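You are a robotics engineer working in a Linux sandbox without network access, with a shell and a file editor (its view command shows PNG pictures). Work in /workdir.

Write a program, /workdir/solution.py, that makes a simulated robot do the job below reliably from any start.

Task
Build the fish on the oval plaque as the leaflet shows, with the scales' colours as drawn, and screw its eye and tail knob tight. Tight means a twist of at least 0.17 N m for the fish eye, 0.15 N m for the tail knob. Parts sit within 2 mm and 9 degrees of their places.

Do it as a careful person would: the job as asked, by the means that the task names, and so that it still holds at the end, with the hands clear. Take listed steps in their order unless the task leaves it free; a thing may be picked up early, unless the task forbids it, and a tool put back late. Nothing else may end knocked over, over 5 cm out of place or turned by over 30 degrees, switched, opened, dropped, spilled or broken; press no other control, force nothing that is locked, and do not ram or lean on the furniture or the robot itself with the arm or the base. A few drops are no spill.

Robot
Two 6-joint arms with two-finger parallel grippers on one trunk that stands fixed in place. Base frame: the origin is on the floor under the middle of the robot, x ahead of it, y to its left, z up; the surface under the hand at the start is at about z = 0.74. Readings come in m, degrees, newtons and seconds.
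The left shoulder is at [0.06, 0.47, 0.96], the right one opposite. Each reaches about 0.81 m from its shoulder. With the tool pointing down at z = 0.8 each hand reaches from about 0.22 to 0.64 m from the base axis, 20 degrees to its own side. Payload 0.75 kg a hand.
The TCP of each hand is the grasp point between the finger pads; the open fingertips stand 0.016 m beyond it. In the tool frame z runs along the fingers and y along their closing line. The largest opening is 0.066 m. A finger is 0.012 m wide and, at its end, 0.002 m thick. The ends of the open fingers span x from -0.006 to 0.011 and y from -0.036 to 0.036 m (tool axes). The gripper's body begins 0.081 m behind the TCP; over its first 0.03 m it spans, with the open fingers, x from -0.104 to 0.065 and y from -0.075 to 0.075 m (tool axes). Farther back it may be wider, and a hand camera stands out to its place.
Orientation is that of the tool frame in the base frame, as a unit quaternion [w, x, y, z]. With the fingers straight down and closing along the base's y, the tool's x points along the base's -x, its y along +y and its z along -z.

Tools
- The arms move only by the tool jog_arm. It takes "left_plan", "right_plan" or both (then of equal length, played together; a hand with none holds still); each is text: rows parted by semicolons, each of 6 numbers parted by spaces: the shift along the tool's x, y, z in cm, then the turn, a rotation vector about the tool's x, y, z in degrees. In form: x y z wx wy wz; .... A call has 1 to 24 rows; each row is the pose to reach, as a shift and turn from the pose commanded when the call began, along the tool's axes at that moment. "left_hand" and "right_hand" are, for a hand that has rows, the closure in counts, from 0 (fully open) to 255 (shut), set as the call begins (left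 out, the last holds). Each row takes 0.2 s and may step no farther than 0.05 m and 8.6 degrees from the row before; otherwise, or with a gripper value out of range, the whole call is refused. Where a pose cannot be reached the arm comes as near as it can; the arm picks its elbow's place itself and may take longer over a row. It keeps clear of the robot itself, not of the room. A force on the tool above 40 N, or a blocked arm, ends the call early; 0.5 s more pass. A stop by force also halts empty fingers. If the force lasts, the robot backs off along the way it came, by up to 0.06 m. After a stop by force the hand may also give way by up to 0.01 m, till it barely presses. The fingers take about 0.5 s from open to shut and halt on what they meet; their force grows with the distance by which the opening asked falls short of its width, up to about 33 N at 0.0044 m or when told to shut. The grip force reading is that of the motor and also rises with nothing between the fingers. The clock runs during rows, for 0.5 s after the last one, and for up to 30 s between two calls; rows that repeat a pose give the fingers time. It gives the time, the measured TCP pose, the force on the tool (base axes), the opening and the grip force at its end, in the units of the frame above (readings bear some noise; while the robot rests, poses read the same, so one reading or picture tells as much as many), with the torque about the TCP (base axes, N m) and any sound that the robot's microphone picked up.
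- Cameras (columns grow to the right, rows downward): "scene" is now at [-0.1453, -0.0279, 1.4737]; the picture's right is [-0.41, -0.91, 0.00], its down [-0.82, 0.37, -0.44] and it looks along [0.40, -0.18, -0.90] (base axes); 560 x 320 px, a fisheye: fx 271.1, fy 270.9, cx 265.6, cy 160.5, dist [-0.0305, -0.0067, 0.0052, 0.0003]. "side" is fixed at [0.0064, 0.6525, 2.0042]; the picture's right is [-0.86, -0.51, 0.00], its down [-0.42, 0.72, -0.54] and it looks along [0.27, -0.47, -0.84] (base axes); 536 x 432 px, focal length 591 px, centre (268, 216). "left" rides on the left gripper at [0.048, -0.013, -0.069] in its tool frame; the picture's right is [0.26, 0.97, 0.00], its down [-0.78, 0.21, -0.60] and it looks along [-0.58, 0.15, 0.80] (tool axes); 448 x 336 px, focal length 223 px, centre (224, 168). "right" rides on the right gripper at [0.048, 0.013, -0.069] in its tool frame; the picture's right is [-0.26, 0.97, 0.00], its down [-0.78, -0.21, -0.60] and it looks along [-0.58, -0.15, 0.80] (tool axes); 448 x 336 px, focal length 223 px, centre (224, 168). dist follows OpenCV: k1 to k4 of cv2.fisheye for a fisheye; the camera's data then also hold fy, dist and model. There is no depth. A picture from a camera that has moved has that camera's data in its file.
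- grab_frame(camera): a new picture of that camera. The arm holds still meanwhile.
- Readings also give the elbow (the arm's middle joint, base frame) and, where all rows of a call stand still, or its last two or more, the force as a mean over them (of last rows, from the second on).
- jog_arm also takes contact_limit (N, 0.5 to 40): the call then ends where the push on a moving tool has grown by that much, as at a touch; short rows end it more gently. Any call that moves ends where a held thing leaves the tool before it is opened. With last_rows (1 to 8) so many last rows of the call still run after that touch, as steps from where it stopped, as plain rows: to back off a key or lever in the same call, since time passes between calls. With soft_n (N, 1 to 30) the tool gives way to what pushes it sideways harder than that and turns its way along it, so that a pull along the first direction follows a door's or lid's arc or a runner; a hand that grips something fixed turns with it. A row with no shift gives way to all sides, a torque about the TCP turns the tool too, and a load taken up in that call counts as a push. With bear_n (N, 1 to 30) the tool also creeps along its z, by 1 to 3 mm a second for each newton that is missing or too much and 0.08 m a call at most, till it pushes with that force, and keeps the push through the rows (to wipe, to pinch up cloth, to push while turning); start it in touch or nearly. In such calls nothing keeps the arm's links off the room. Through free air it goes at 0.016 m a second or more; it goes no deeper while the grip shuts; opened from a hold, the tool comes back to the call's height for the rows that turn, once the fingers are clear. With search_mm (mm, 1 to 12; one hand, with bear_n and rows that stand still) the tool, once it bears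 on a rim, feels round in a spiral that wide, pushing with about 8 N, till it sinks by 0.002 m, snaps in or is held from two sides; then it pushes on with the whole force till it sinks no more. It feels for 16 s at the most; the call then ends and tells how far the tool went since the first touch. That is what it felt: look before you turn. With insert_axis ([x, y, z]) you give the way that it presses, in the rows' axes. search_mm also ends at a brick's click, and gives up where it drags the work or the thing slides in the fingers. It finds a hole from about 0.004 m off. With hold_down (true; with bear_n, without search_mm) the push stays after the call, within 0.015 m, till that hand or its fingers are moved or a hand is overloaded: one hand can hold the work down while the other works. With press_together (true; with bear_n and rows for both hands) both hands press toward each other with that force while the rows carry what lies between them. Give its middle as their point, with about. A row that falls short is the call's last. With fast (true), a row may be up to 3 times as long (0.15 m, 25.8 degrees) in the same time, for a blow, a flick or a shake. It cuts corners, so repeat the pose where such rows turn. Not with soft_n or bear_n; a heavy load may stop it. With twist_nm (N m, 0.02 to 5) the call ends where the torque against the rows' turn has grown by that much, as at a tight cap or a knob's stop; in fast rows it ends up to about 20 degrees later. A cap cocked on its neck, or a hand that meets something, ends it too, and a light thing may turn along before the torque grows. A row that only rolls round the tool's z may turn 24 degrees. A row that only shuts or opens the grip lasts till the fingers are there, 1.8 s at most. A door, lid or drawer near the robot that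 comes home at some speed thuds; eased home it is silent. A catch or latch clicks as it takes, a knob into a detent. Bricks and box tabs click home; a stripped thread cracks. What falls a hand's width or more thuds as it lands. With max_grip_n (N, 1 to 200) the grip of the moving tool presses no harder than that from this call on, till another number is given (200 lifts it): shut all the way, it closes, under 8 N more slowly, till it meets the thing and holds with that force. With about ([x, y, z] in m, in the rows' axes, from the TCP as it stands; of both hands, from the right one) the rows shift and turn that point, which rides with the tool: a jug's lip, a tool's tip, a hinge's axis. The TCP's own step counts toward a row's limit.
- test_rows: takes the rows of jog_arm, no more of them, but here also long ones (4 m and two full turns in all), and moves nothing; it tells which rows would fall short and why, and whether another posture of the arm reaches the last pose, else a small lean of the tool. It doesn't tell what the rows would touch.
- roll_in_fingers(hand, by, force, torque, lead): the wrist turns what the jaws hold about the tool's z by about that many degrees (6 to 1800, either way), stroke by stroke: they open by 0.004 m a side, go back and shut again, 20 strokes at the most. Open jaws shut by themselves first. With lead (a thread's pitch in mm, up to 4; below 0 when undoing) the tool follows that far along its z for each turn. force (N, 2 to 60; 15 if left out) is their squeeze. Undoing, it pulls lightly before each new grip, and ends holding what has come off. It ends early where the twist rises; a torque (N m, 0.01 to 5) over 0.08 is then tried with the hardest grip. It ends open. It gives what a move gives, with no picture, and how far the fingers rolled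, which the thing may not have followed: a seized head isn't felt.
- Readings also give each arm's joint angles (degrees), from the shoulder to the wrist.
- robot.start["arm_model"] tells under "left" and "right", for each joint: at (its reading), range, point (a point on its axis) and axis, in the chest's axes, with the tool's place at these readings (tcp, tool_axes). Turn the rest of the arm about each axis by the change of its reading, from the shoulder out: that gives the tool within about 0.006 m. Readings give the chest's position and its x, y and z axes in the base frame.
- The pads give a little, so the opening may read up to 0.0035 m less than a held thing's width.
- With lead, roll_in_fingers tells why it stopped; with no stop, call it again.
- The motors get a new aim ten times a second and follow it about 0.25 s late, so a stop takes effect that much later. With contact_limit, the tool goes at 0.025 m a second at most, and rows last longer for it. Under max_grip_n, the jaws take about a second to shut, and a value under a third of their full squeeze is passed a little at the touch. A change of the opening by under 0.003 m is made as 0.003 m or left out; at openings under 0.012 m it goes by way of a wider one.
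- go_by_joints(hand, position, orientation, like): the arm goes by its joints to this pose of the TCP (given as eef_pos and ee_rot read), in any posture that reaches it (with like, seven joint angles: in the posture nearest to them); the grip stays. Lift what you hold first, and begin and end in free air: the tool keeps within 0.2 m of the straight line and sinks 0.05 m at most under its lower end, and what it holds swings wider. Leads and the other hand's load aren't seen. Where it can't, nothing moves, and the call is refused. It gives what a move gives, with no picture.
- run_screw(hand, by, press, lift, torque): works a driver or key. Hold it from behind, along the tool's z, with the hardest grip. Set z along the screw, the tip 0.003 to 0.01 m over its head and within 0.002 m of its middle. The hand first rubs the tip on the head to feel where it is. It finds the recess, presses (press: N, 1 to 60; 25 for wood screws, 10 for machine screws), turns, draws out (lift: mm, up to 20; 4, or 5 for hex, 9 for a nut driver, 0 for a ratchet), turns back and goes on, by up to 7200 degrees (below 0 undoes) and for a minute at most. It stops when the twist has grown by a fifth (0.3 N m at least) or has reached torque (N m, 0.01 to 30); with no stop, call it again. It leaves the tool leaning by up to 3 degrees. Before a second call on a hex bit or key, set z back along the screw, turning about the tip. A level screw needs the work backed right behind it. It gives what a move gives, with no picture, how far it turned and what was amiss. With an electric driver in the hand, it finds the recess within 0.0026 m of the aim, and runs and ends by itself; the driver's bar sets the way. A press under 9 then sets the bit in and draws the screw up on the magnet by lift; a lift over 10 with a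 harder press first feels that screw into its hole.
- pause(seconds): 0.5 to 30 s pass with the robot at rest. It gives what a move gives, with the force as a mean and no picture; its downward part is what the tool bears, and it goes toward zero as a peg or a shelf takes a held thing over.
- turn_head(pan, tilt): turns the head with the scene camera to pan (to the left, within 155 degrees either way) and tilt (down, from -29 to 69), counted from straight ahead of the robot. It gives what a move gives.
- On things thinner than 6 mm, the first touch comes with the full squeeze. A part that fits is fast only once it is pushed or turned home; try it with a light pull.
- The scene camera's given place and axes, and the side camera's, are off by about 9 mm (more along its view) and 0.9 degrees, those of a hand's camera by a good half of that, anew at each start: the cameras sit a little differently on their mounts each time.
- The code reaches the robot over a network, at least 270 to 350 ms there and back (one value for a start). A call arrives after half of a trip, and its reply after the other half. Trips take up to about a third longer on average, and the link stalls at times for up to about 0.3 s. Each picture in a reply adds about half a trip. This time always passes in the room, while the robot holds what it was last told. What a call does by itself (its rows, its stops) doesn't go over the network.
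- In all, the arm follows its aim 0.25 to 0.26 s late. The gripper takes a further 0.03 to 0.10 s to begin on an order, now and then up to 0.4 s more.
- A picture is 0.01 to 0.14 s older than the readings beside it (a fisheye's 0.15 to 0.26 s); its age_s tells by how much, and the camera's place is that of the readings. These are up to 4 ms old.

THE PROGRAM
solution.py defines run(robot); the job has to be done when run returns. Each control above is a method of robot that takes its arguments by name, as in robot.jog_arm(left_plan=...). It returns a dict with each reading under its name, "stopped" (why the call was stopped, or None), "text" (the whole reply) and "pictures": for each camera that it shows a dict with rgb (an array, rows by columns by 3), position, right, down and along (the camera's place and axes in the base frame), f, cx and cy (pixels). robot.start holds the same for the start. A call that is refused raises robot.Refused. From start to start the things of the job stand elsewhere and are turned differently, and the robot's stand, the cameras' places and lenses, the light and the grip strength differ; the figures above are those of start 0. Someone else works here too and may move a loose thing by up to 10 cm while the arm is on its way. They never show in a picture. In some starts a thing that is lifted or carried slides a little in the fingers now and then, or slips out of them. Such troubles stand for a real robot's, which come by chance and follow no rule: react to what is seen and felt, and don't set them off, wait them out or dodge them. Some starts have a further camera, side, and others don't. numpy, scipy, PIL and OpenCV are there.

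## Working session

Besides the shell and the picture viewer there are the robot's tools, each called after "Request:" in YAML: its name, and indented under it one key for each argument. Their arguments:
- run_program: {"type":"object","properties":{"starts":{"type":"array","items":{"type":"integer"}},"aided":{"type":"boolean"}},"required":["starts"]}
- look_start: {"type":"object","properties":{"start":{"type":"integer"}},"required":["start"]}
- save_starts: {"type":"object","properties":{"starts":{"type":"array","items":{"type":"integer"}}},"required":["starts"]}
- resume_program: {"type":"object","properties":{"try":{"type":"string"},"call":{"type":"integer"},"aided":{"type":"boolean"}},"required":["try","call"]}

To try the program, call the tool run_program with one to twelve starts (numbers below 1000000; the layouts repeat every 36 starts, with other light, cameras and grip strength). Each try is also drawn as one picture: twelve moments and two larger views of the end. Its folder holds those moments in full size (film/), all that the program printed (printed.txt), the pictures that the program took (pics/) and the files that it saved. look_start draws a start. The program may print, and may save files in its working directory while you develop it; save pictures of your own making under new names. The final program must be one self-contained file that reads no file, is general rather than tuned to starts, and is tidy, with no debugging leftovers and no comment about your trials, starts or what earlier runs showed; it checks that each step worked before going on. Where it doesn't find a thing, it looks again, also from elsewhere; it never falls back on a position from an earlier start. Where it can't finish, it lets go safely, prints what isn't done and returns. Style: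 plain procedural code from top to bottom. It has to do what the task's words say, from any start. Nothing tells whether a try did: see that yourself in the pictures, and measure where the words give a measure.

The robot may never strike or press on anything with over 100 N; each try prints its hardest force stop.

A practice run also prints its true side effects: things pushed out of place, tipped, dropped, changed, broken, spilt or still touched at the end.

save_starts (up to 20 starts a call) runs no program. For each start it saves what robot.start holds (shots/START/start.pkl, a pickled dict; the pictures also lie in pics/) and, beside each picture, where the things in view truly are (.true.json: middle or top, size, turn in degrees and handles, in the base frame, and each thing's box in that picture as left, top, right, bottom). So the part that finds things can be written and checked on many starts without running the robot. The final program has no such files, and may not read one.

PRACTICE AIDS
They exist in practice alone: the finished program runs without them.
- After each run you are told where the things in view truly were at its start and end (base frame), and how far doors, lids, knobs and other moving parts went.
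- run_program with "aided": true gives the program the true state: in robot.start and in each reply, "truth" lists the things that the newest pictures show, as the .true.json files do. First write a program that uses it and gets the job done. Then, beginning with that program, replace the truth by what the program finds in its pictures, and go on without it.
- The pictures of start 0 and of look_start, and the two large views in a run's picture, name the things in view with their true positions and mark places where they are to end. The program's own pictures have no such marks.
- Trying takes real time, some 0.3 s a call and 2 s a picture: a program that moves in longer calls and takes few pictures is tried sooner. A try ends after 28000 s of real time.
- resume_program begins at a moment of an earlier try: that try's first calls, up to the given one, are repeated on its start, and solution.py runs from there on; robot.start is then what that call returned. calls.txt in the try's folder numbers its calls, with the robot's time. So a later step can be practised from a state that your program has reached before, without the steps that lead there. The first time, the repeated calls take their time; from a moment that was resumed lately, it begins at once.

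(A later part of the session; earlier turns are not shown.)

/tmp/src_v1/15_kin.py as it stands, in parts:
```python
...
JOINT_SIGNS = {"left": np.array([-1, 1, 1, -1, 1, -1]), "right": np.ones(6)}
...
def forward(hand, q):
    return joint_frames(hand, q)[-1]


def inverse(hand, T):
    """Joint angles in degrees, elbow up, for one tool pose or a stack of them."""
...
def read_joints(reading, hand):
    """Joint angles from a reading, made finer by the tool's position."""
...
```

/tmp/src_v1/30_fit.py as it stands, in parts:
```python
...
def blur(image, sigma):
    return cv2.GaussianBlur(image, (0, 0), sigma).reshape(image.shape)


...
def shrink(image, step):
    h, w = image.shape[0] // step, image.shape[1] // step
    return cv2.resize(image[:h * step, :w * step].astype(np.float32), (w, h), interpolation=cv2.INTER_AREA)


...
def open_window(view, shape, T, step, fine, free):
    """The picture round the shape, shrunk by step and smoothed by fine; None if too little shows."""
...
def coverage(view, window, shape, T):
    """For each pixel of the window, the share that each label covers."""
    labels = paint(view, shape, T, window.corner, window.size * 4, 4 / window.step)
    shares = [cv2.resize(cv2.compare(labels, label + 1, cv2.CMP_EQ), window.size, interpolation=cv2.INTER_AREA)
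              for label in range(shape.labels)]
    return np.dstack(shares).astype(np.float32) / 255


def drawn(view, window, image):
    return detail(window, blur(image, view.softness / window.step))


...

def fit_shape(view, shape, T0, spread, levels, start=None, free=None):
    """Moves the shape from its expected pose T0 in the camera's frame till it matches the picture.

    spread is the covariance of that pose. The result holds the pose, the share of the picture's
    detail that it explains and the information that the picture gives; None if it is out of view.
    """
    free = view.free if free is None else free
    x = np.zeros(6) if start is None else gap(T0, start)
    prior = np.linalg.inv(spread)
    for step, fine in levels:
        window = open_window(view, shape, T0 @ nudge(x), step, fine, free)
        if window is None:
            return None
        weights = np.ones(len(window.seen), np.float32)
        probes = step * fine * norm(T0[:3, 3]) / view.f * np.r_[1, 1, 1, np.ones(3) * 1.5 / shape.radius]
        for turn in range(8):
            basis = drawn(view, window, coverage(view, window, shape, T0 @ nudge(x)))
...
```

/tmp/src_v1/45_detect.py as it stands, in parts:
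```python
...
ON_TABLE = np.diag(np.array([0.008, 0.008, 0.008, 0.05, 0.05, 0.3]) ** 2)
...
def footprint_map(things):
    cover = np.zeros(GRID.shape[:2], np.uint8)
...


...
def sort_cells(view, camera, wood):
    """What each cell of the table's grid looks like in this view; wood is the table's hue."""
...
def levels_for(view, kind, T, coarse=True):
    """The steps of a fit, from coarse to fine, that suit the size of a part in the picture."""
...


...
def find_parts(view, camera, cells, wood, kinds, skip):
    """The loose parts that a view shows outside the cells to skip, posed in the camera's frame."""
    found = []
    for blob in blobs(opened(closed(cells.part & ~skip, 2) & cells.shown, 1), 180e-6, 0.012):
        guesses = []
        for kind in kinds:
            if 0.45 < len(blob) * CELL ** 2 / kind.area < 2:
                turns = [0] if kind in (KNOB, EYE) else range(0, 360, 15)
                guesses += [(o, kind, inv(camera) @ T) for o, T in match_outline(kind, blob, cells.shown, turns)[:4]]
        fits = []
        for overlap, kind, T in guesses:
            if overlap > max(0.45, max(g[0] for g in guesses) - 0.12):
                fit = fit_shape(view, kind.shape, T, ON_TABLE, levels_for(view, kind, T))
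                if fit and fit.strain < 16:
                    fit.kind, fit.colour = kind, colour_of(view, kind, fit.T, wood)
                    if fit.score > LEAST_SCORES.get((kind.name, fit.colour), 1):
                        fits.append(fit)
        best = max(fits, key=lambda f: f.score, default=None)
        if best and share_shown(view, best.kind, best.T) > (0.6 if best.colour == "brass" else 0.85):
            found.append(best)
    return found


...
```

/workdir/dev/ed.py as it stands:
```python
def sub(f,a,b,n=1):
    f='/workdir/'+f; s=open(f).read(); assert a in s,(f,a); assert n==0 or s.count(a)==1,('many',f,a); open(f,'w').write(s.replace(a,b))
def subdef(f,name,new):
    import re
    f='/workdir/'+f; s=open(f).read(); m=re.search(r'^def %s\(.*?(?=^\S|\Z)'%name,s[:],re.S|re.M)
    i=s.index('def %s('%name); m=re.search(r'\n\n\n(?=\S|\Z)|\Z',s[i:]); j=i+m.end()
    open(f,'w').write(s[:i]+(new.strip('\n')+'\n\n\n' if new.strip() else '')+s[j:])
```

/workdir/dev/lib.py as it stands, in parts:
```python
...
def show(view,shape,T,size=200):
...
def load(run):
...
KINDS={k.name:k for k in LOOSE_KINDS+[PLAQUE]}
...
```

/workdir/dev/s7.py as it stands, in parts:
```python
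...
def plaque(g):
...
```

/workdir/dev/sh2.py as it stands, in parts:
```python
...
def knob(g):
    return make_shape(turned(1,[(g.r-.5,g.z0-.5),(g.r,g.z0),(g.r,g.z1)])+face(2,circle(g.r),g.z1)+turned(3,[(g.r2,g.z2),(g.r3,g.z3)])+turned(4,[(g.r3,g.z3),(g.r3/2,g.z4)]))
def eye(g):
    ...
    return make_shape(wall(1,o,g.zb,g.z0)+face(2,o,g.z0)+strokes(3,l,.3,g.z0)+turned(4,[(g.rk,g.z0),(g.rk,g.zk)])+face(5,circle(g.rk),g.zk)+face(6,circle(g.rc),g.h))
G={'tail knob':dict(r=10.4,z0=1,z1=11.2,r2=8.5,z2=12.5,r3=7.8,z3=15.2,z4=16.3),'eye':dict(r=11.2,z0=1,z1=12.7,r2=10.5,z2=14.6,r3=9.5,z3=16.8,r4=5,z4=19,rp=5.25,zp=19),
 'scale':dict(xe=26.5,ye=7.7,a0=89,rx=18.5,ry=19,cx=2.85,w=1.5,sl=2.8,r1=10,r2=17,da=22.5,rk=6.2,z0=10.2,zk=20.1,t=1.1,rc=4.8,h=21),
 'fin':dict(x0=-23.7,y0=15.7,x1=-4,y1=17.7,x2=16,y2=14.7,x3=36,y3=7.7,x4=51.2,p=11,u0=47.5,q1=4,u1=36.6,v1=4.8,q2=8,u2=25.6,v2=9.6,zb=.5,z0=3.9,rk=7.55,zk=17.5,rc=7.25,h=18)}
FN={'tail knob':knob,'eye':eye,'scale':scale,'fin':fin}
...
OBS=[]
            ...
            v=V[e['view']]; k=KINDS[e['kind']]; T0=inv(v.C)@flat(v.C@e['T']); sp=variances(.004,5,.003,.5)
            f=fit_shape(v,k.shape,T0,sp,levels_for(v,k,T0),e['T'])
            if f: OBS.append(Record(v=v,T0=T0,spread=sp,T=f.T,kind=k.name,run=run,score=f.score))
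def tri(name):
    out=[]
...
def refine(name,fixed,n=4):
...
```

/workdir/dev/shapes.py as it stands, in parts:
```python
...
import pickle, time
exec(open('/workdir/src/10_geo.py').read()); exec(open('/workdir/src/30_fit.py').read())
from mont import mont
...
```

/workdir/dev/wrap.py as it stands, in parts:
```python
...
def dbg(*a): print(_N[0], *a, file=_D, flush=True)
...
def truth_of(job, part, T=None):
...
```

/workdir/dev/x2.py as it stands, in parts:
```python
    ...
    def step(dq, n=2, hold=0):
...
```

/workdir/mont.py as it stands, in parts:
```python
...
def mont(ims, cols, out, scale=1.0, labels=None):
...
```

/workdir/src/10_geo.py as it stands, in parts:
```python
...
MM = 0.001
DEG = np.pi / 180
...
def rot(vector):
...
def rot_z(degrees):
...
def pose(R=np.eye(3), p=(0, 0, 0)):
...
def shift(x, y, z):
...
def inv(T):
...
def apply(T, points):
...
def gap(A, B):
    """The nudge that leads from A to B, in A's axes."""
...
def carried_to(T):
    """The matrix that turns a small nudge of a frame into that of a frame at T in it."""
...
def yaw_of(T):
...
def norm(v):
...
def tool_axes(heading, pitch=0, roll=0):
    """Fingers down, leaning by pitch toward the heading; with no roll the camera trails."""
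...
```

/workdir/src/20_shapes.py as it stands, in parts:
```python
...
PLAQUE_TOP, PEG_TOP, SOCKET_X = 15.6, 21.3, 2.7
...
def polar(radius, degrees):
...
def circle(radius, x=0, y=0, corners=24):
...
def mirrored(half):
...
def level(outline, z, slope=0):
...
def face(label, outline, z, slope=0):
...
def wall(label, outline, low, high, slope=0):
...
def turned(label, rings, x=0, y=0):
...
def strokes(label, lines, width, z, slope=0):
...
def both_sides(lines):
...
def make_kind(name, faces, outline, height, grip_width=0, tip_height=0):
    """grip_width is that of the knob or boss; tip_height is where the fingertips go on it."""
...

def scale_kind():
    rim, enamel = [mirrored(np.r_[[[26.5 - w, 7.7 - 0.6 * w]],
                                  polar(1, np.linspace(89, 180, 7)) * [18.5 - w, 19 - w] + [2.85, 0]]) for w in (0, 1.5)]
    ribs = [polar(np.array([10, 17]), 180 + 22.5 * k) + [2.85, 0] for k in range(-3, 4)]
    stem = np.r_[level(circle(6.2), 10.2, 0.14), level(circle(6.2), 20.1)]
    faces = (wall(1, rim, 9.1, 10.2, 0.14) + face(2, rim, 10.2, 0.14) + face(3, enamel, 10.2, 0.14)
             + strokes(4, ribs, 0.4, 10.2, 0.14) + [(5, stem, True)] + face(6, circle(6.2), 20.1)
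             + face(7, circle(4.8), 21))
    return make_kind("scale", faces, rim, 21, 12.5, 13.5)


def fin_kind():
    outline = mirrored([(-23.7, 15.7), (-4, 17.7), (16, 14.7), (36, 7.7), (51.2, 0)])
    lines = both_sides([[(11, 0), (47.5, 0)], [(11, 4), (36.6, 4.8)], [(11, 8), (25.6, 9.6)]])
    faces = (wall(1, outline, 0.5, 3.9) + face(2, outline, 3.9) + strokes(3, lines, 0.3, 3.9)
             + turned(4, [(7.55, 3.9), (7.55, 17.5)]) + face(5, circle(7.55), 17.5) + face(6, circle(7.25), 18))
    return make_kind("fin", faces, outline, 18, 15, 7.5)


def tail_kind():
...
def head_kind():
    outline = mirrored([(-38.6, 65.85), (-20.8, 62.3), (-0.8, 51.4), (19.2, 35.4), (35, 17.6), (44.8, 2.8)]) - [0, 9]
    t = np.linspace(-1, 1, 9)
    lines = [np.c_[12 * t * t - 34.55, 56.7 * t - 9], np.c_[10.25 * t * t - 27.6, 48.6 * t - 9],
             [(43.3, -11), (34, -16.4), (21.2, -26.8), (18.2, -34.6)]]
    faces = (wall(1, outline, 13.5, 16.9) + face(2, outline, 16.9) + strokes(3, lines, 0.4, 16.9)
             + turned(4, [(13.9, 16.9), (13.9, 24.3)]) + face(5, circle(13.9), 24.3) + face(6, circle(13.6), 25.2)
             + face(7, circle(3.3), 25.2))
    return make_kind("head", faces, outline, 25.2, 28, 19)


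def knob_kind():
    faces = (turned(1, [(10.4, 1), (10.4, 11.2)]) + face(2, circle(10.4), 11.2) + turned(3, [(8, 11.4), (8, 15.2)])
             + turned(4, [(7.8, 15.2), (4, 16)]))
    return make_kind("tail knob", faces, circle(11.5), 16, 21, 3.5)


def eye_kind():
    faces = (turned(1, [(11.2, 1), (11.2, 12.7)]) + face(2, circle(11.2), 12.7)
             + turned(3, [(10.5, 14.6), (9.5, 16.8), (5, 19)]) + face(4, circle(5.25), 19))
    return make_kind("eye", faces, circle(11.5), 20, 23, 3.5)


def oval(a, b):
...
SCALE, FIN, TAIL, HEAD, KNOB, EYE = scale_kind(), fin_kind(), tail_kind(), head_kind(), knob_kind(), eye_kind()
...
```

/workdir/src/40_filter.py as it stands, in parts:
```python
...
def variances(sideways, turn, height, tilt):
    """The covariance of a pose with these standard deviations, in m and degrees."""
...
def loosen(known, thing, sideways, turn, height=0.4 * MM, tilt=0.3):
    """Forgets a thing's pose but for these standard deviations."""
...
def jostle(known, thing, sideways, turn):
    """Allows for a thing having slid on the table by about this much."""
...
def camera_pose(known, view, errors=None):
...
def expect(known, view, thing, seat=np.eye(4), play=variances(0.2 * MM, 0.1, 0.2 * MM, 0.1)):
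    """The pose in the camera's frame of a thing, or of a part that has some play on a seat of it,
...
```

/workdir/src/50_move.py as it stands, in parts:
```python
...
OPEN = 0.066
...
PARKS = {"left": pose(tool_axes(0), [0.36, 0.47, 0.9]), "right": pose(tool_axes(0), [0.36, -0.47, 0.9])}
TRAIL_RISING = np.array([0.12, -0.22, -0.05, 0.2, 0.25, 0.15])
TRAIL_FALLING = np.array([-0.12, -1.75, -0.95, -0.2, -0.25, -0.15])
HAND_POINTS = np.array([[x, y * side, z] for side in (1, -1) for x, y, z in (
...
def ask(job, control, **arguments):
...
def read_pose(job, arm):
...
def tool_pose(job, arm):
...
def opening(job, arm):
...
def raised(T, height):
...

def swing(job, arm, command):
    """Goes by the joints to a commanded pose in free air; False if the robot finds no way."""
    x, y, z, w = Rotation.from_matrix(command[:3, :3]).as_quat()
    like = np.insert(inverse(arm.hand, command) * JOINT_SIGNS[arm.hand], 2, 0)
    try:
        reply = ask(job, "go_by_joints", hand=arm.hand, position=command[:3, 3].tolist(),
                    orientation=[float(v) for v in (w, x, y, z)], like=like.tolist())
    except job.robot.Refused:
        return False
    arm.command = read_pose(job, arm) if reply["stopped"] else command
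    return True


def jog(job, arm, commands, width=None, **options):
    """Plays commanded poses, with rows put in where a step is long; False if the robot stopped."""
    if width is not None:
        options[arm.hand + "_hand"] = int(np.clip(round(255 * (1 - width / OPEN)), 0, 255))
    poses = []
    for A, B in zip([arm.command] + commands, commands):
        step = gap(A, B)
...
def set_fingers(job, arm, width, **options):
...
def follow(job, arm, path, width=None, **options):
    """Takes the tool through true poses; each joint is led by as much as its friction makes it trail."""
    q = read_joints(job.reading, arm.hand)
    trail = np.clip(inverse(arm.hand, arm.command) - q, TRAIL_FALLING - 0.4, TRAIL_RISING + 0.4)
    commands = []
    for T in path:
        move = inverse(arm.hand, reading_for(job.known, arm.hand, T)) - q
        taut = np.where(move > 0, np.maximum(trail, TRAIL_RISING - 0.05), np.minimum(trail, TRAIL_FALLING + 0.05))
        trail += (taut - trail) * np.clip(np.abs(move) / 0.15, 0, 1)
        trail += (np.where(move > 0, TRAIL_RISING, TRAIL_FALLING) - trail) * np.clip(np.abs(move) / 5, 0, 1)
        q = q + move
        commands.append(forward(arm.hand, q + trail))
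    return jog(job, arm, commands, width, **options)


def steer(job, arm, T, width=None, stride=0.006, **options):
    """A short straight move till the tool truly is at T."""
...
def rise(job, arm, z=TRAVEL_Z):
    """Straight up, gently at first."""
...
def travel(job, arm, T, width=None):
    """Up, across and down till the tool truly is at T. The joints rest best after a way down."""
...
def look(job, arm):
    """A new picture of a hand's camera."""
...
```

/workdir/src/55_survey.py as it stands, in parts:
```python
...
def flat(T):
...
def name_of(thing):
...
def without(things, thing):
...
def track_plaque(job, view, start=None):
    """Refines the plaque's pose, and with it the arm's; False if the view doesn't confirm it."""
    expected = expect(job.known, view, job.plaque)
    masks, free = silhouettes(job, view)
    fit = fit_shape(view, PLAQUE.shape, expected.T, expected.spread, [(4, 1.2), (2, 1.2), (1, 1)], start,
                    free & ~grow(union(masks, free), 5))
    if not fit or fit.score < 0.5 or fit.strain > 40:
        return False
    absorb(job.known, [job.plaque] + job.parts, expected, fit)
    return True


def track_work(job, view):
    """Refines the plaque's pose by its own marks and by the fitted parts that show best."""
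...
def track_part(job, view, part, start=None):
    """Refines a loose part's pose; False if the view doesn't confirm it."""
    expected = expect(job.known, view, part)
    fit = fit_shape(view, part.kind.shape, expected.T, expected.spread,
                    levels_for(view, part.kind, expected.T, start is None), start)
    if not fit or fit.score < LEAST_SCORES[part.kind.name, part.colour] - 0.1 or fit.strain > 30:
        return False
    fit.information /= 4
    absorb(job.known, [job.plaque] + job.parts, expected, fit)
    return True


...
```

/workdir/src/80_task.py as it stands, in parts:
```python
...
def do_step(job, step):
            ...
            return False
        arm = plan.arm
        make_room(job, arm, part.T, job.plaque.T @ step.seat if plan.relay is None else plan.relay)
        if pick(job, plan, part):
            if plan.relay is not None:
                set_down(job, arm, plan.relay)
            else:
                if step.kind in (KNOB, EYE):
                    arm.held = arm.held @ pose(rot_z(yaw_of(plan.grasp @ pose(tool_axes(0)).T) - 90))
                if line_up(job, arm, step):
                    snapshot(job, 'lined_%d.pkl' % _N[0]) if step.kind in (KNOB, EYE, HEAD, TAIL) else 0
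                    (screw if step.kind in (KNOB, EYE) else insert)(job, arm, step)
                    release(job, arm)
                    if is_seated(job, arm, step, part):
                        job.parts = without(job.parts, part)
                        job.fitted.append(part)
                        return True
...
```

View /workdir/v/a.png

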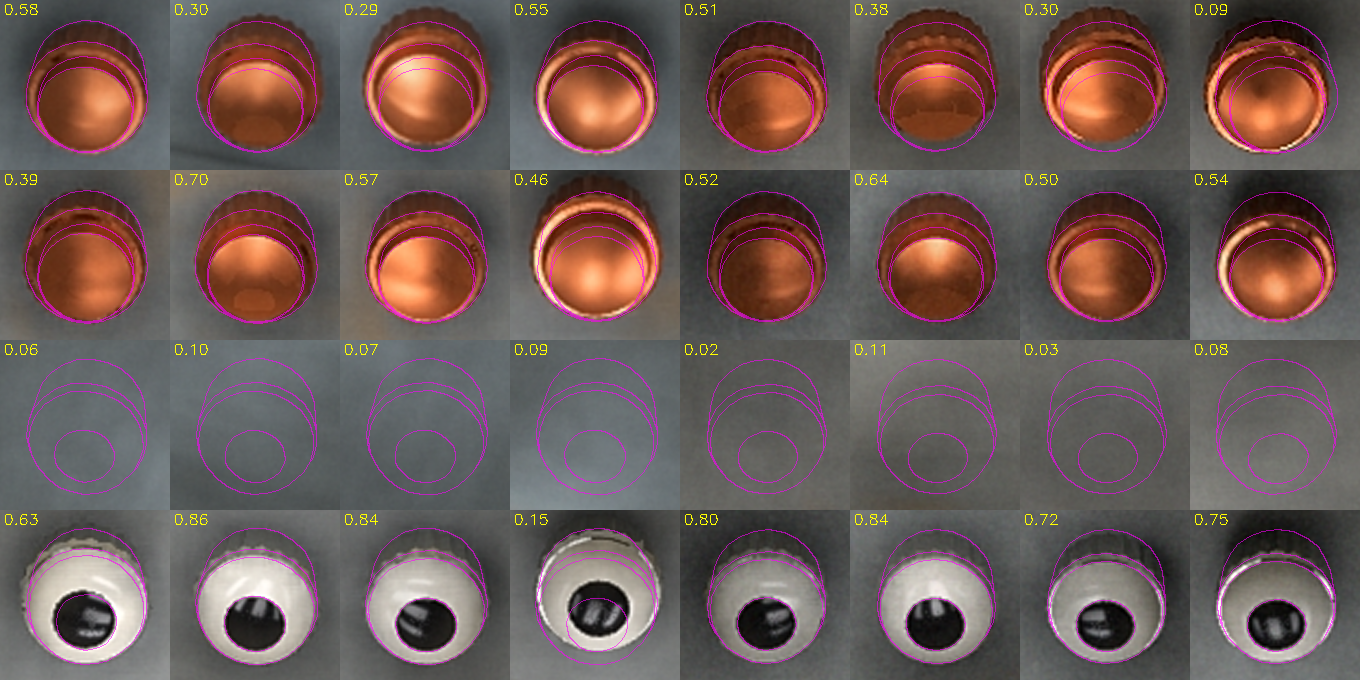

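```bash
cd /workdir && cat > /tmp/e.py <<'E'
exec(open('/workdir/dev/ed.py').read())
sub('src/30_fit.py','''def fit_shape(''','''def slide(view, shape, T, spread, step, free):
    """The pose after the shift across the view that matches best, within what its spread allows."""
    window = open_window(view, shape, T, step, 1, free)
    if window is None:
        return T
    to_pixels = np.c_[np.eye(2), -T[:2, 3] / T[2, 3]] @ T[:3, :3] * view.f / T[2, 3] / step
    doubt = to_pixels @ spread[:3, :3] @ to_pixels.T + np.eye(2)
    reach = int(min(3.5 * np.sqrt(doubt.max()), 40))
    mask, rgb = (shrink(free, step) > 0.9).astype(np.float32)[..., None], shrink(view.rgb, step)
    fine, wide = (blur(rgb * mask, sigma) / (blur(mask, sigma) + 1e-6) for sigma in (1, 3))
    (x, y), (w, h) = window.corner // step, window.size + 2 * reach
    seen = np.pad((fine - wide) * mask, [(reach, reach), (reach, reach), (0, 0)])[y:y + h, x:x + w]
    patterns, sizes, _ = np.linalg.svd(drawn(view, window, coverage(view, window, shape, T)), full_matrices=False)
    stencil, explained = np.zeros(window.mask.shape[:2], np.float32), 0
    for pattern in patterns.T[sizes > 0.05]:
        stencil[window.used] = pattern
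        explained += sum(cv2.matchTemplate(plane, stencil, cv2.TM_CCORR) ** 2 for plane in cv2.split(seen))
    total = cv2.matchTemplate((seen ** 2).sum(2) + 0.3, window.mask, cv2.TM_CCORR)
    shifts = np.mgrid[-reach:reach + 1, -reach:reach + 1].T
    merit = explained / total * np.exp(-(shifts @ np.linalg.inv(doubt) * shifts).sum(-1) / 40)
    return shift(*shifts.reshape(-1, 2)[merit.argmax()] * step * T[2, 3] / view.f, 0) @ T


def fit_shape(''')
sub('src/30_fit.py','''    x = np.zeros(6) if start is None else gap(T0, start)
''','''    x = gap(T0, slide(view, shape, T0, spread, min(levels[0][0], 2), free) if start is None else start)
''')
sub('src/45_detect.py','fit = fit_shape(view, kind.shape, T, ON_TABLE, levels_for(view, kind, T))','fit = fit_shape(view, kind.shape, T, ON_TABLE, levels_for(view, kind, T), T)')
sub('dev/sh2.py',"f=fit_shape(v,k.shape,T0,sp,levels_for(v,k,T0),e['T'])\n            if f:","f=fit_shape(v,k.shape,T0,sp,levels_for(v,k,T0))\n            if f and f.score>.3:")
sub('dev/sh2.py',"face(2,circle(g.r),g.z1)+turned(3,[(g.r2,g.z2),(g.r3,g.z3)])","turned(2,[(g.r1,g.z1),(g.r1-1,g.z1+1)])+turned(3,[(g.r2,g.z2),(g.r3,g.z3)])")
sub('dev/sh2.py',"dict(r=10.4,z0=1,","dict(r=10.4,r1=10.3,z0=1,")
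E
python3 /tmp/e.py; cat > /tmp/a.py <<'E'
exec(open('/workdir/dev/sh2.py').read())
for k in KINDS: tri(k)
refine('tail knob',['r','z0'],6); refine('eye',['r','z0','r4'],6); refine('scale',['h','ry']); refine('fin',['h','x0','x4','x1','x2','x3'])
o=[o for k in ('tail knob','eye') for o in OBS if o.kind==k]
mont([show(x.v,FN[x.kind](Record(**G[x.kind])),x.T,170)[170:] for x in o],8,'/workdir/v/a.png',1,['%.2f'%x.score for x in o])
E
python3 /tmp/a.py
```

```text
scale s1.009 z-1.3 (-0.4) rms0.44 sc0.76 | s1.005 z1.8 (2.3) rms0.69 sc0.70 | s1.011 z0.7 (1.9) rms0.34 sc0.72 | s0.987 z3.8 (2.3) rms0.65 sc0.66
fin s1.037 z-3.8 (0.6) rms0.42 sc0.76 | s1.019 z-1.8 (0.4) rms1.01 sc0.71 | s1.014 z-2.1 (-0.5) rms0.51 sc0.81 | s0.999 z-0.5 (-0.6) rms0.74 sc0.46
tail s1.027 z-2.8 (0.4) rms0.28 sc0.75 | s1.012 z-0.7 (0.7) rms0.76 sc0.75 | s1.010 z-1.7 (-0.7) rms0.35 sc0.80 | s0.981 z3.1 (0.7) rms0.34 sc0.80
head s1.033 z-7.7 (-3.2) rms0.20 sc0.75 | s1.021 z-5.9 (-3.0) rms0.81 sc0.76 | s1.007 z-4.4 (-3.4) rms0.15 sc0.81 | s0.989 z-2.5 (-4.1) rms0.58 sc0.72
tail knob s1.047 z-3.4 (1.1) rms0.37 sc0.50 | s1.037 z-1.5 (2.0) rms0.82 sc0.48 | s1.037 z-2.2 (1.4) rms0.36 sc0.48 | s1.013 z-0.4 (1.0) rms0.82 sc0.50
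eye - | - | s1.055 z-4.3 (1.0) rms0.22 sc0.78 | s1.031 z-1.9 (1.2) rms0.55 sc0.73
plaque - | - | - | -
tail knob 0.668 r=10.40 r1=9.96 z0=1.00 z1=11.44 r2=8.56 z2=11.13 r3=7.65 z3=14.42 z4=16.30
{'r1': 0.04, 'z1': 0.17, 'r2': 0.04, 'z2': 0.18, 'r3': 0.04, 'z3': 0.16, 'z4': 1.35}
tail knob s1.053 z-2.5 (2.6) rms0.19 sc0.66 | s1.048 z-0.9 (3.6) rms0.75 sc0.57 | s1.043 z-1.5 (2.6) rms0.17 sc0.49 | s1.019 z0.2 (2.1) rms0.41 sc0.55
eye 0.814 r=11.20 z0=1.00 z1=14.69 r2=10.15 z2=15.34 r3=9.57 z3=17.71 r4=5.00 z4=19.00 rp=5.08 zp=20.38
{'z1': 0.27, 'r2': 0.07, 'z2': 0.3, 'r3': 0.14, 'z3': 0.31, 'z4': 1.35, 'rp': 0.02, 'zp': 0.24}
eye - | - | s1.079 z-6.1 (1.4) rms0.12 sc0.79 | s1.051 z-3.7 (1.4) rms0.34 sc0.77
scale 0.779 xe=26.64 ye=7.62 a0=90.98 rx=19.12 ry=19.00 cx=3.46 w=1.47 sl=2.68 r1=10.93 r2=16.65 da=22.20 rk=6.14 z0=10.42 zk=20.43 t=1.88 rc=4.77 h=21.00
{'xe': 0.05, 'ye': 0.03, 'a0': 0.26, 'rx': 0.05, 'cx': 0.05, 'w': 0.03, 'sl': 0.06, 'r1': 0.15, 'r2': 0.14, 'da': 0.18, 'rk': 0.03, 'z0': 0.07, 'zk': 0.08, 't': 0.15, 'rc': 0.03}
scale s1.005 z-1.4 (-1.0) rms0.45 sc0.77 | s1.004 z1.7 (2.1) rms0.70 sc0.72 | s1.010 z0.6 (1.6) rms0.31 sc0.74 | s0.989 z3.7 (2.5) rms0.63 sc0.67
fin 0.824 x0=-23.70 y0=15.67 x1=-4.00 y1=17.61 x2=16.00 y2=14.62 x3=36.00 y3=7.54 x4=51.20 p=11.02 u0=47.29 q1=3.97 u1=36.51 v1=4.76 q2=7.95 u2=25.53 v2=9.50 zb=0.02 z0=4.59 rk=7.82 zk=17.67 rc=7.31 h=18.00
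{'y0': 0.03, 'y1': 0.02, 'y2': 0.02, 'y3': 0.03, 'p': 0.08, 'u0': 0.13, 'q1': 0.03, 'u1': 0.09, 'v1': 0.03, 'q2': 0.04, 'u2': 0.1, 'v2': 0.04, 'zb': 0.16, 'z0': 0.06, 'rk': 0.03, 'zk': 0.06, 'rc': 0.04}
fin s1.038 z-4.2 (0.4) rms0.38 sc0.78 | s1.019 z-2.1 (0.2) rms0.94 sc0.74 | s1.013 z-2.5 (-1.0) rms0.37 sc0.82 | s0.992 z-0.5 (-1.5) rms0.40 sc0.61
```

View /workdir/v/a.png

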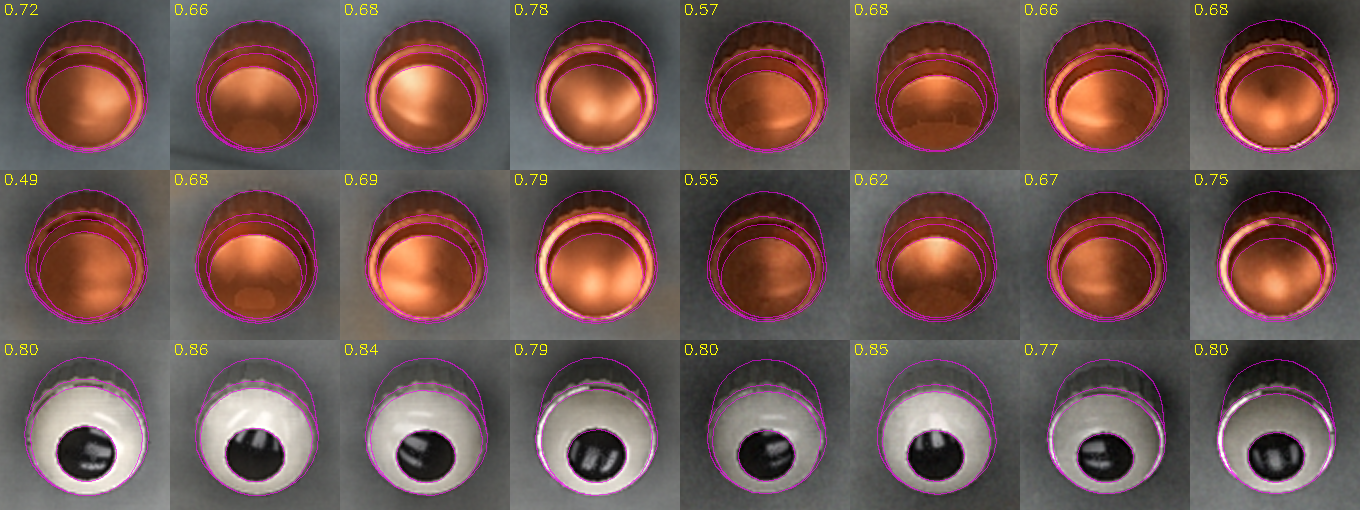

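```bash
cd /workdir && cat > /tmp/e.py <<'E'
exec(open('/workdir/dev/ed.py').read())
f='src/20_shapes.py'
subdef(f,'scale_kind','''
def scale_kind():
    rim, enamel = [mirrored(np.r_[[[27.1 - w, 7.75 - 0.6 * w]],
                                  polar(1, np.linspace(91, 180, 7)) * [19.45 - w, 19.3 - w] + [3.5, 0]]) for w in (0, 1.5)]
    ribs = [polar(np.array([11.1, 16.9]), 180 + 22.2 * k) + [3.5, 0] for k in range(-3, 4)]
    stem = np.r_[level(circle(6.25), 10.3, 0.135), level(circle(6.25), 20.4)]
    faces = (wall(1, rim, 8.4, 10.3, 0.135) + face(2, rim, 10.3, 0.135) + face(3, enamel, 10.3, 0.135)
             + strokes(4, ribs, 0.4, 10.3, 0.135) + [(5, stem, True)] + face(6, circle(6.25), 20.4)
             + face(7, circle(4.85), 21))
    return make_kind("scale", faces, rim, 21, 11.6, 13.5)
''')
subdef(f,'fin_kind','''
def fin_kind():
    outline = mirrored([(-23.7, 15.7), (-4, 17.6), (16, 14.6), (36, 7.55), (51.2, 0)])
    lines = both_sides([[(11, 0), (47.3, 0)], [(11, 4), (36.5, 4.8)], [(11, 8), (25.5, 9.5)]])
    faces = (wall(1, outline, 0, 4.3) + face(2, outline, 4.3) + strokes(3, lines, 0.3, 4.3)
             + turned(4, [(7.8, 4.3), (7.8, 17.4)]) + face(5, circle(7.8), 17.4) + face(6, circle(7.3), 17.8))
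    return make_kind("fin", faces, outline, 18, 14.8, 7.5)
''')
sub(f,'''wall(1, outline, 13.5, 16.9) + face(2, outline, 16.9) + strokes(3, lines, 0.4, 16.9)
             + turned(4, [(13.9, 16.9), (13.9, 24.3)]) + face(5, circle(13.9), 24.3) + face(6, circle(13.6), 25.2)
             + face(7, circle(3.3), 25.2))
    return make_kind("head", faces, outline, 25.2, 28, 19)''','''wall(1, outline, 10.4, 13.8) + face(2, outline, 13.8) + strokes(3, lines, 0.4, 13.8)
             + turned(4, [(13.9, 13.8), (13.9, 21.2)]) + face(5, circle(13.9), 21.2) + face(6, circle(13.6), 22.1)
             + face(7, circle(3.3), 22.1))
    return make_kind("head", faces, outline, 22.1, 27.8, 16)''')
subdef(f,'knob_kind','''
def knob_kind():
    faces = (turned(1, [(10.2, 0.7), (10.7, 1.2), (10.7, 12)]) + turned(2, [(10.25, 12), (9.2, 13)])
             + turned(3, [(8.8, 11.7), (7.87, 15.1)]) + turned(4, [(7.87, 15.1), (4, 17)]))
    return make_kind("tail knob", faces, circle(11.5), 17, 20, 3)
''')
subdef(f,'eye_kind','''
def eye_kind():
    faces = (turned(1, [(11.3, 0.7), (11.8, 1.2), (11.8, 11.4)]) + face(2, circle(11.8), 11.4)
             + turned(3, [(10.8, 12.1), (10.2, 14.6), (5.3, 17)]) + face(4, circle(5.42), 17.5))
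    return make_kind("eye", faces, circle(11.8), 19, 22.4, 3)
''')
f='src/50_move.py'
subdef(f,'swing','''
def swing(job, arm, command):
    """Goes by the joints to a commanded pose; False if the robot finds no way."""
    x, y, z, w = Rotation.from_matrix(command[:3, :3]).as_quat()
    like = np.insert(inverse(arm.hand, command) * JOINT_SIGNS[arm.hand], 2, 0)
    try:
        reply = ask(job, "go_by_joints", hand=arm.hand, position=command[:3, 3].tolist(),
                    orientation=[float(v) for v in (w, x, y, z)], like=like.tolist())
    except job.robot.Refused:
        return False
    arm.command = read_pose(job, arm) if reply["stopped"] else command
    return True


def relax(job, arm):
    """Commands the arm to rest where it is, after a call that has changed the commanded pose by itself."""
    arm.command = read_pose(job, arm)
    swing(job, arm, forward(arm.hand, read_joints(job.reading, arm.hand) + (TRAIL_RISING + TRAIL_FALLING) / 2))
''')
sub(f,'''            arm.command = read_pose(job, arm)
            return False
        arm.command = batch[-1]
    return True''','''            relax(job, arm)
            return False
        arm.command = batch[-1]
    if "bear_n" in options:
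        relax(job, arm)
    return True''')
sub(f,'[0.12, -0.22, -0.05, 0.2, 0.25, 0.15]','[0.11, -0.22, 0.0, 0.17, 0.22, 0.2]')
sub(f,'[-0.12, -1.75, -0.95, -0.2, -0.25, -0.15]','[-0.11, -1.6, -0.83, -0.14, -0.17, -0.15]')
sub(f,'np.maximum(trail, TRAIL_RISING - 0.05), np.minimum(trail, TRAIL_FALLING + 0.05))','TRAIL_RISING, TRAIL_FALLING)')
sub(f,'''        trail += (np.where(move > 0, TRAIL_RISING, TRAIL_FALLING) - trail) * np.clip(np.abs(move) / 5, 0, 1)
''','')
sub(f,'TRAIL_FALLING - 0.4, TRAIL_RISING + 0.4','TRAIL_FALLING, TRAIL_RISING')
E
python3 /tmp/e.py; cat > src/70_handle.py <<'E'
# ---------------------------------------------------------------- picking a part up and setting it down

FIRM_GRIP = np.array([1 * MM, 0.4 * MM, 1 * MM, 1 * DEG, 1.2 * DEG, 3 * DEG])
SLID_GRIP = np.array([4 * MM, 0.6 * MM, 4 * MM, 2 * DEG, 10 * DEG, 10 * DEG])


def sight(job, arm, part, doubt):
    """Measures a loose part from close by, or one like it if it has been moved; False if none shows."""
    view = look(job, arm)
    part.T = flat(part.T)
    loosen(job.known, part, doubt, 8, 0.7 * MM)
    if track_part(job, view, part):
        return True
    camera = camera_pose(job.known, view)
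    skip = footprint_map([job.plaque] + without(job.parts, part))
    fits = find_parts(view, camera, sort_cells(view, camera, arm.wood), arm.wood, [part.kind], skip)
    fits = [fit for fit in fits if fit.colour == part.colour]
    if not fits:
        return False
    fit = min(fits, key=lambda fit: norm((camera @ fit.T - part.T)[:3, 3]))
    part.T = flat(camera @ fit.T)
    loosen(job.known, part, 0.01, 8, 1 * MM)
    return track_part(job, view, part, fit.T)


def holds(job, arm):
    return arm.load is not None and abs(opening(job, arm) - arm.load.kind.grip_width) < 3.5 * MM


def measure_load(job, arm, view):
    """Finds how the part sits in the fingers; False if the picture doesn't tell."""
    kind = arm.load.kind
    carry = carried_to(inv(shift(*apply(arm.gripped, [0, 0, kind.tip_height + 4 * MM]))) @ arm.gripped)
    firm, slid = [fit_shape(view, kind.shape, inv(arm.mount) @ arm.gripped, carry * sigmas ** 2 @ carry.T, levels)
                  for sigmas, levels in ((FIRM_GRIP, [(2, 1.2), (1, 1)]), (SLID_GRIP, [(4, 1.2), (2, 1.2), (1, 1)]))]
    if firm and slid and slid.score > max(firm.score + 0.06, 0.4):
        arm.gripped, firm = arm.mount @ slid.T, slid
        dbg('SLID')
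    if not firm or firm.score < 0.25:
        return False
    arm.held = arm.mount @ firm.T
    return True


def pick(job, plan, part):
    """Grips and lifts a part; False if it isn't where it was or doesn't stay in the fingers."""
    arm, planned = plan.arm, part.T
    if not travel(job, arm, raised(part.T @ plan.grasp, 0.04), OPEN):
        return False
    for doubt, height in ((0.008, 0.016), (0.003, 0), (0.002, 0), (0.002, 0), (0.002, None)):
        if not sight(job, arm, part, doubt):
            dbg('NOT SEEN')
            job.parts = without(job.parts, part)
            return False
        if part.kind in (KNOB, EYE):
            part.T = part.T @ pose(rot_z(yaw_of(planned) - yaw_of(part.T)))
        moved, off = gap(planned, part.T), gap(part.T @ plan.grasp, tool_pose(job, arm))
        dbg('sighted', moved * U, 'tool off', off * U)
        if norm(off[:2]) < 2.2 * MM and abs(off[2]) < 1.3 * MM:
            break
        if norm(moved[:3]) > 0.02 or norm(moved[3:]) > 15 * DEG or height is None:
            return False
        steer(job, arm, raised(part.T @ plan.grasp, height), part.kind.grip_width + 0.024)
    held = inv(tool_pose(job, arm)) @ part.T
    arm.load = part
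    arm.gripped = arm.held = shift(0, -apply(held, [0, 0, part.kind.tip_height + 4 * MM])[1], 0) @ held
    set_fingers(job, arm, 0)
    dbg('grip', opening(job, arm))
    if holds(job, arm):
        rise(job, arm)
    return holds(job, arm)


def release(job, arm):
    """Opens the fingers a little and draws them off the part."""
    part, arm.load = arm.load, None
    part.T = tool_pose(job, arm) @ arm.held
    set_fingers(job, arm, part.kind.grip_width + 0.011)
    T = tool_pose(job, arm)
    follow(job, arm, [raised(T, height) for height in (0.004, 0.012, 0.024)])
    follow(job, arm, [raised(T, 0.04)] * 2, OPEN)


def set_down(job, arm, spot):
    """Sets the part that is held on a spot of the table."""
    part = arm.load
    travel(job, arm, raised(spot, 0.03) @ inv(arm.held))
    if not holds(job, arm):
        return
    measure_load(job, arm, look(job, arm))
    steer(job, arm, raised(spot, -1.5 * MM) @ inv(arm.held), stride=0.004)
    dbg('set down', gap(spot, tool_pose(job, arm) @ arm.held) * U, job.reading[arm.hand + '_wrist_force'])
    release(job, arm)
    sight(job, arm, part, 0.004)


# ---------------------------------------------------------------- fitting a part to the plaque

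GUESSES = np.mgrid[-16:17, -16:17].T * 0.25 * MM
PEG_HEIGHT = (PEG_TOP - PLAQUE_TOP) * MM


def offset(job, arm, step):
    """How far the held part is from its seat, in the seat's axes."""
    return gap(job.plaque.T @ step.seat, tool_pose(job, arm) @ arm.held)


def over_seat(job, arm, step, height, aside=(0, 0), turn=0):
    return job.plaque.T @ step.seat @ pose(rot_z(turn), [*aside, height]) @ inv(arm.held)


def take_aim(job, arm):
    view = look(job, arm)
    measure_load(job, arm, view)
    return track_work(job, view)


def line_up(job, arm, step):
    """Brings the held part just over its peg or stud."""
    travel(job, arm, over_seat(job, arm, step, step.entry + 0.022))
    jostle(job.known, job.plaque, 0.5 * MM, 0.2)
    for height in (0.012, 0.004, None):
        if not holds(job, arm):
            return False
        seen = take_aim(job, arm)
        dbg('aim', seen, offset(job, arm, step) * U, 'held', arm.held[:3, 3] * 1e3)
        if height:
            steer(job, arm, over_seat(job, arm, step, step.entry + height), stride=0.004)
    return True


def dab(job, arm, step, top, depth, aside=(0, 0), turn=0):
    """Lowers the held part from just over the height top by depth; tells how far it got below top."""
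    heights = [top + 0.003] * (1 if offset(job, arm, step)[2] > top + 0.002 else 2)
    heights += list(np.linspace(top + 0.001, top - depth, 4))
    follow(job, arm, [over_seat(job, arm, step, height, aside, turn) for height in heights])
    dbg('dab', np.array(aside) * 1e3, turn, offset(job, arm, step) * U, job.reading['right_wrist_force'])
    return top - offset(job, arm, step)[2]


def find_peg(job, arm, step):
    """Dabs the part where its hole most likely is over the peg, till it sinks on."""
    chances = (1 + (norm(GUESSES) / (1.5 * MM)) ** 2) ** -3
    for _ in range(12):
        aside = GUESSES.reshape(-1, 2)[blur(chances, 3).argmax()]
        if dab(job, arm, step, step.entry, 0.0062, aside) > 0.003:
            return True
        if not holds(job, arm):
            break
        take_aim(job, arm)
        dbg('stuck at', offset(job, arm, step) * U)
        chances *= 1 - 0.85 * np.exp(-(norm(GUESSES - offset(job, arm, step)[:2]) / (1.1 * MM)) ** 3)
    return False


def insert(job, arm, step):
    """Sets the held part on its peg, or on its stud and pin; False if it doesn't go home."""
    if not find_peg(job, arm, step):
        return False
    if step.entry > PEG_HEIGHT + MM:
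        steer(job, arm, over_seat(job, arm, step, PEG_HEIGHT + 0.004), stride=0.004)
    for turn in (0, 0, 2.5, -2.5, 5, -5):
        take_aim(job, arm)
        dbg('ON', name_of(step), offset(job, arm, step) * U, 'heading', yaw_of(inv(arm.held) @ pose(tool_axes(0)).T))
        if offset(job, arm, step)[2] < 0.002:
            return True
        dab(job, arm, step, PEG_HEIGHT if step.entry > PEG_HEIGHT + MM else 0, PEG_HEIGHT + 0.001, turn=turn)
    return False


def is_seated(job, arm, step, part):
    view = look(job, arm)
    jostle(job.known, job.plaque, 1 * MM, 0.4)
    arm.load, arm.held = part, inv(tool_pose(job, arm)) @ job.plaque.T @ step.seat
    track_work(job, view)
    arm.load = None
    expected = expect(job.known, view, job.plaque, step.seat, variances(2 * MM, 5, 2 * MM, 3))
    fit = fit_shape(view, part.kind.shape, expected.T, expected.spread, levels_for(view, part.kind, expected.T))
    dbg('RESULT', name_of(part), fit and fit.x * U, fit and fit.score, truth_of(job, part))
    part.seat = step.seat @ pose(rot([0, 0, fit.x[5]]))
    return True


E
cat > dev/x5.py <<'E'
_steps = leaflet_steps
def leaflet_steps():
    s = _steps(); return s[:4] + s[-3:-1] if int(os.getcwd().split('start')[1]) % 4 == 1 else s[:4] + [s[-3], s[-1]]
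class Done(Exception): pass
def screw(job, arm, step): raise Done
_r0 = run
def run(robot):
    try: _r0(robot)
    except Done: pass
E
python3 - <<'E'
exec(open('/workdir/dev/ed.py').read())
sub('src/80_task.py',"arm.held = arm.held @ pose(rot_z(yaw_of(plan","arm.gripped = arm.held = arm.held @ pose(rot_z(yaw_of(plan")
sub('src/55_survey.py',"LEAST_SCORES[part.kind.name, part.colour] - 0.1","0.4")
sub('src/55_survey.py',"fit.score < 0.5 or","fit.score < 0.4 or")
E
./mk.sh dev/x5.py
```

```text
(no output)
```

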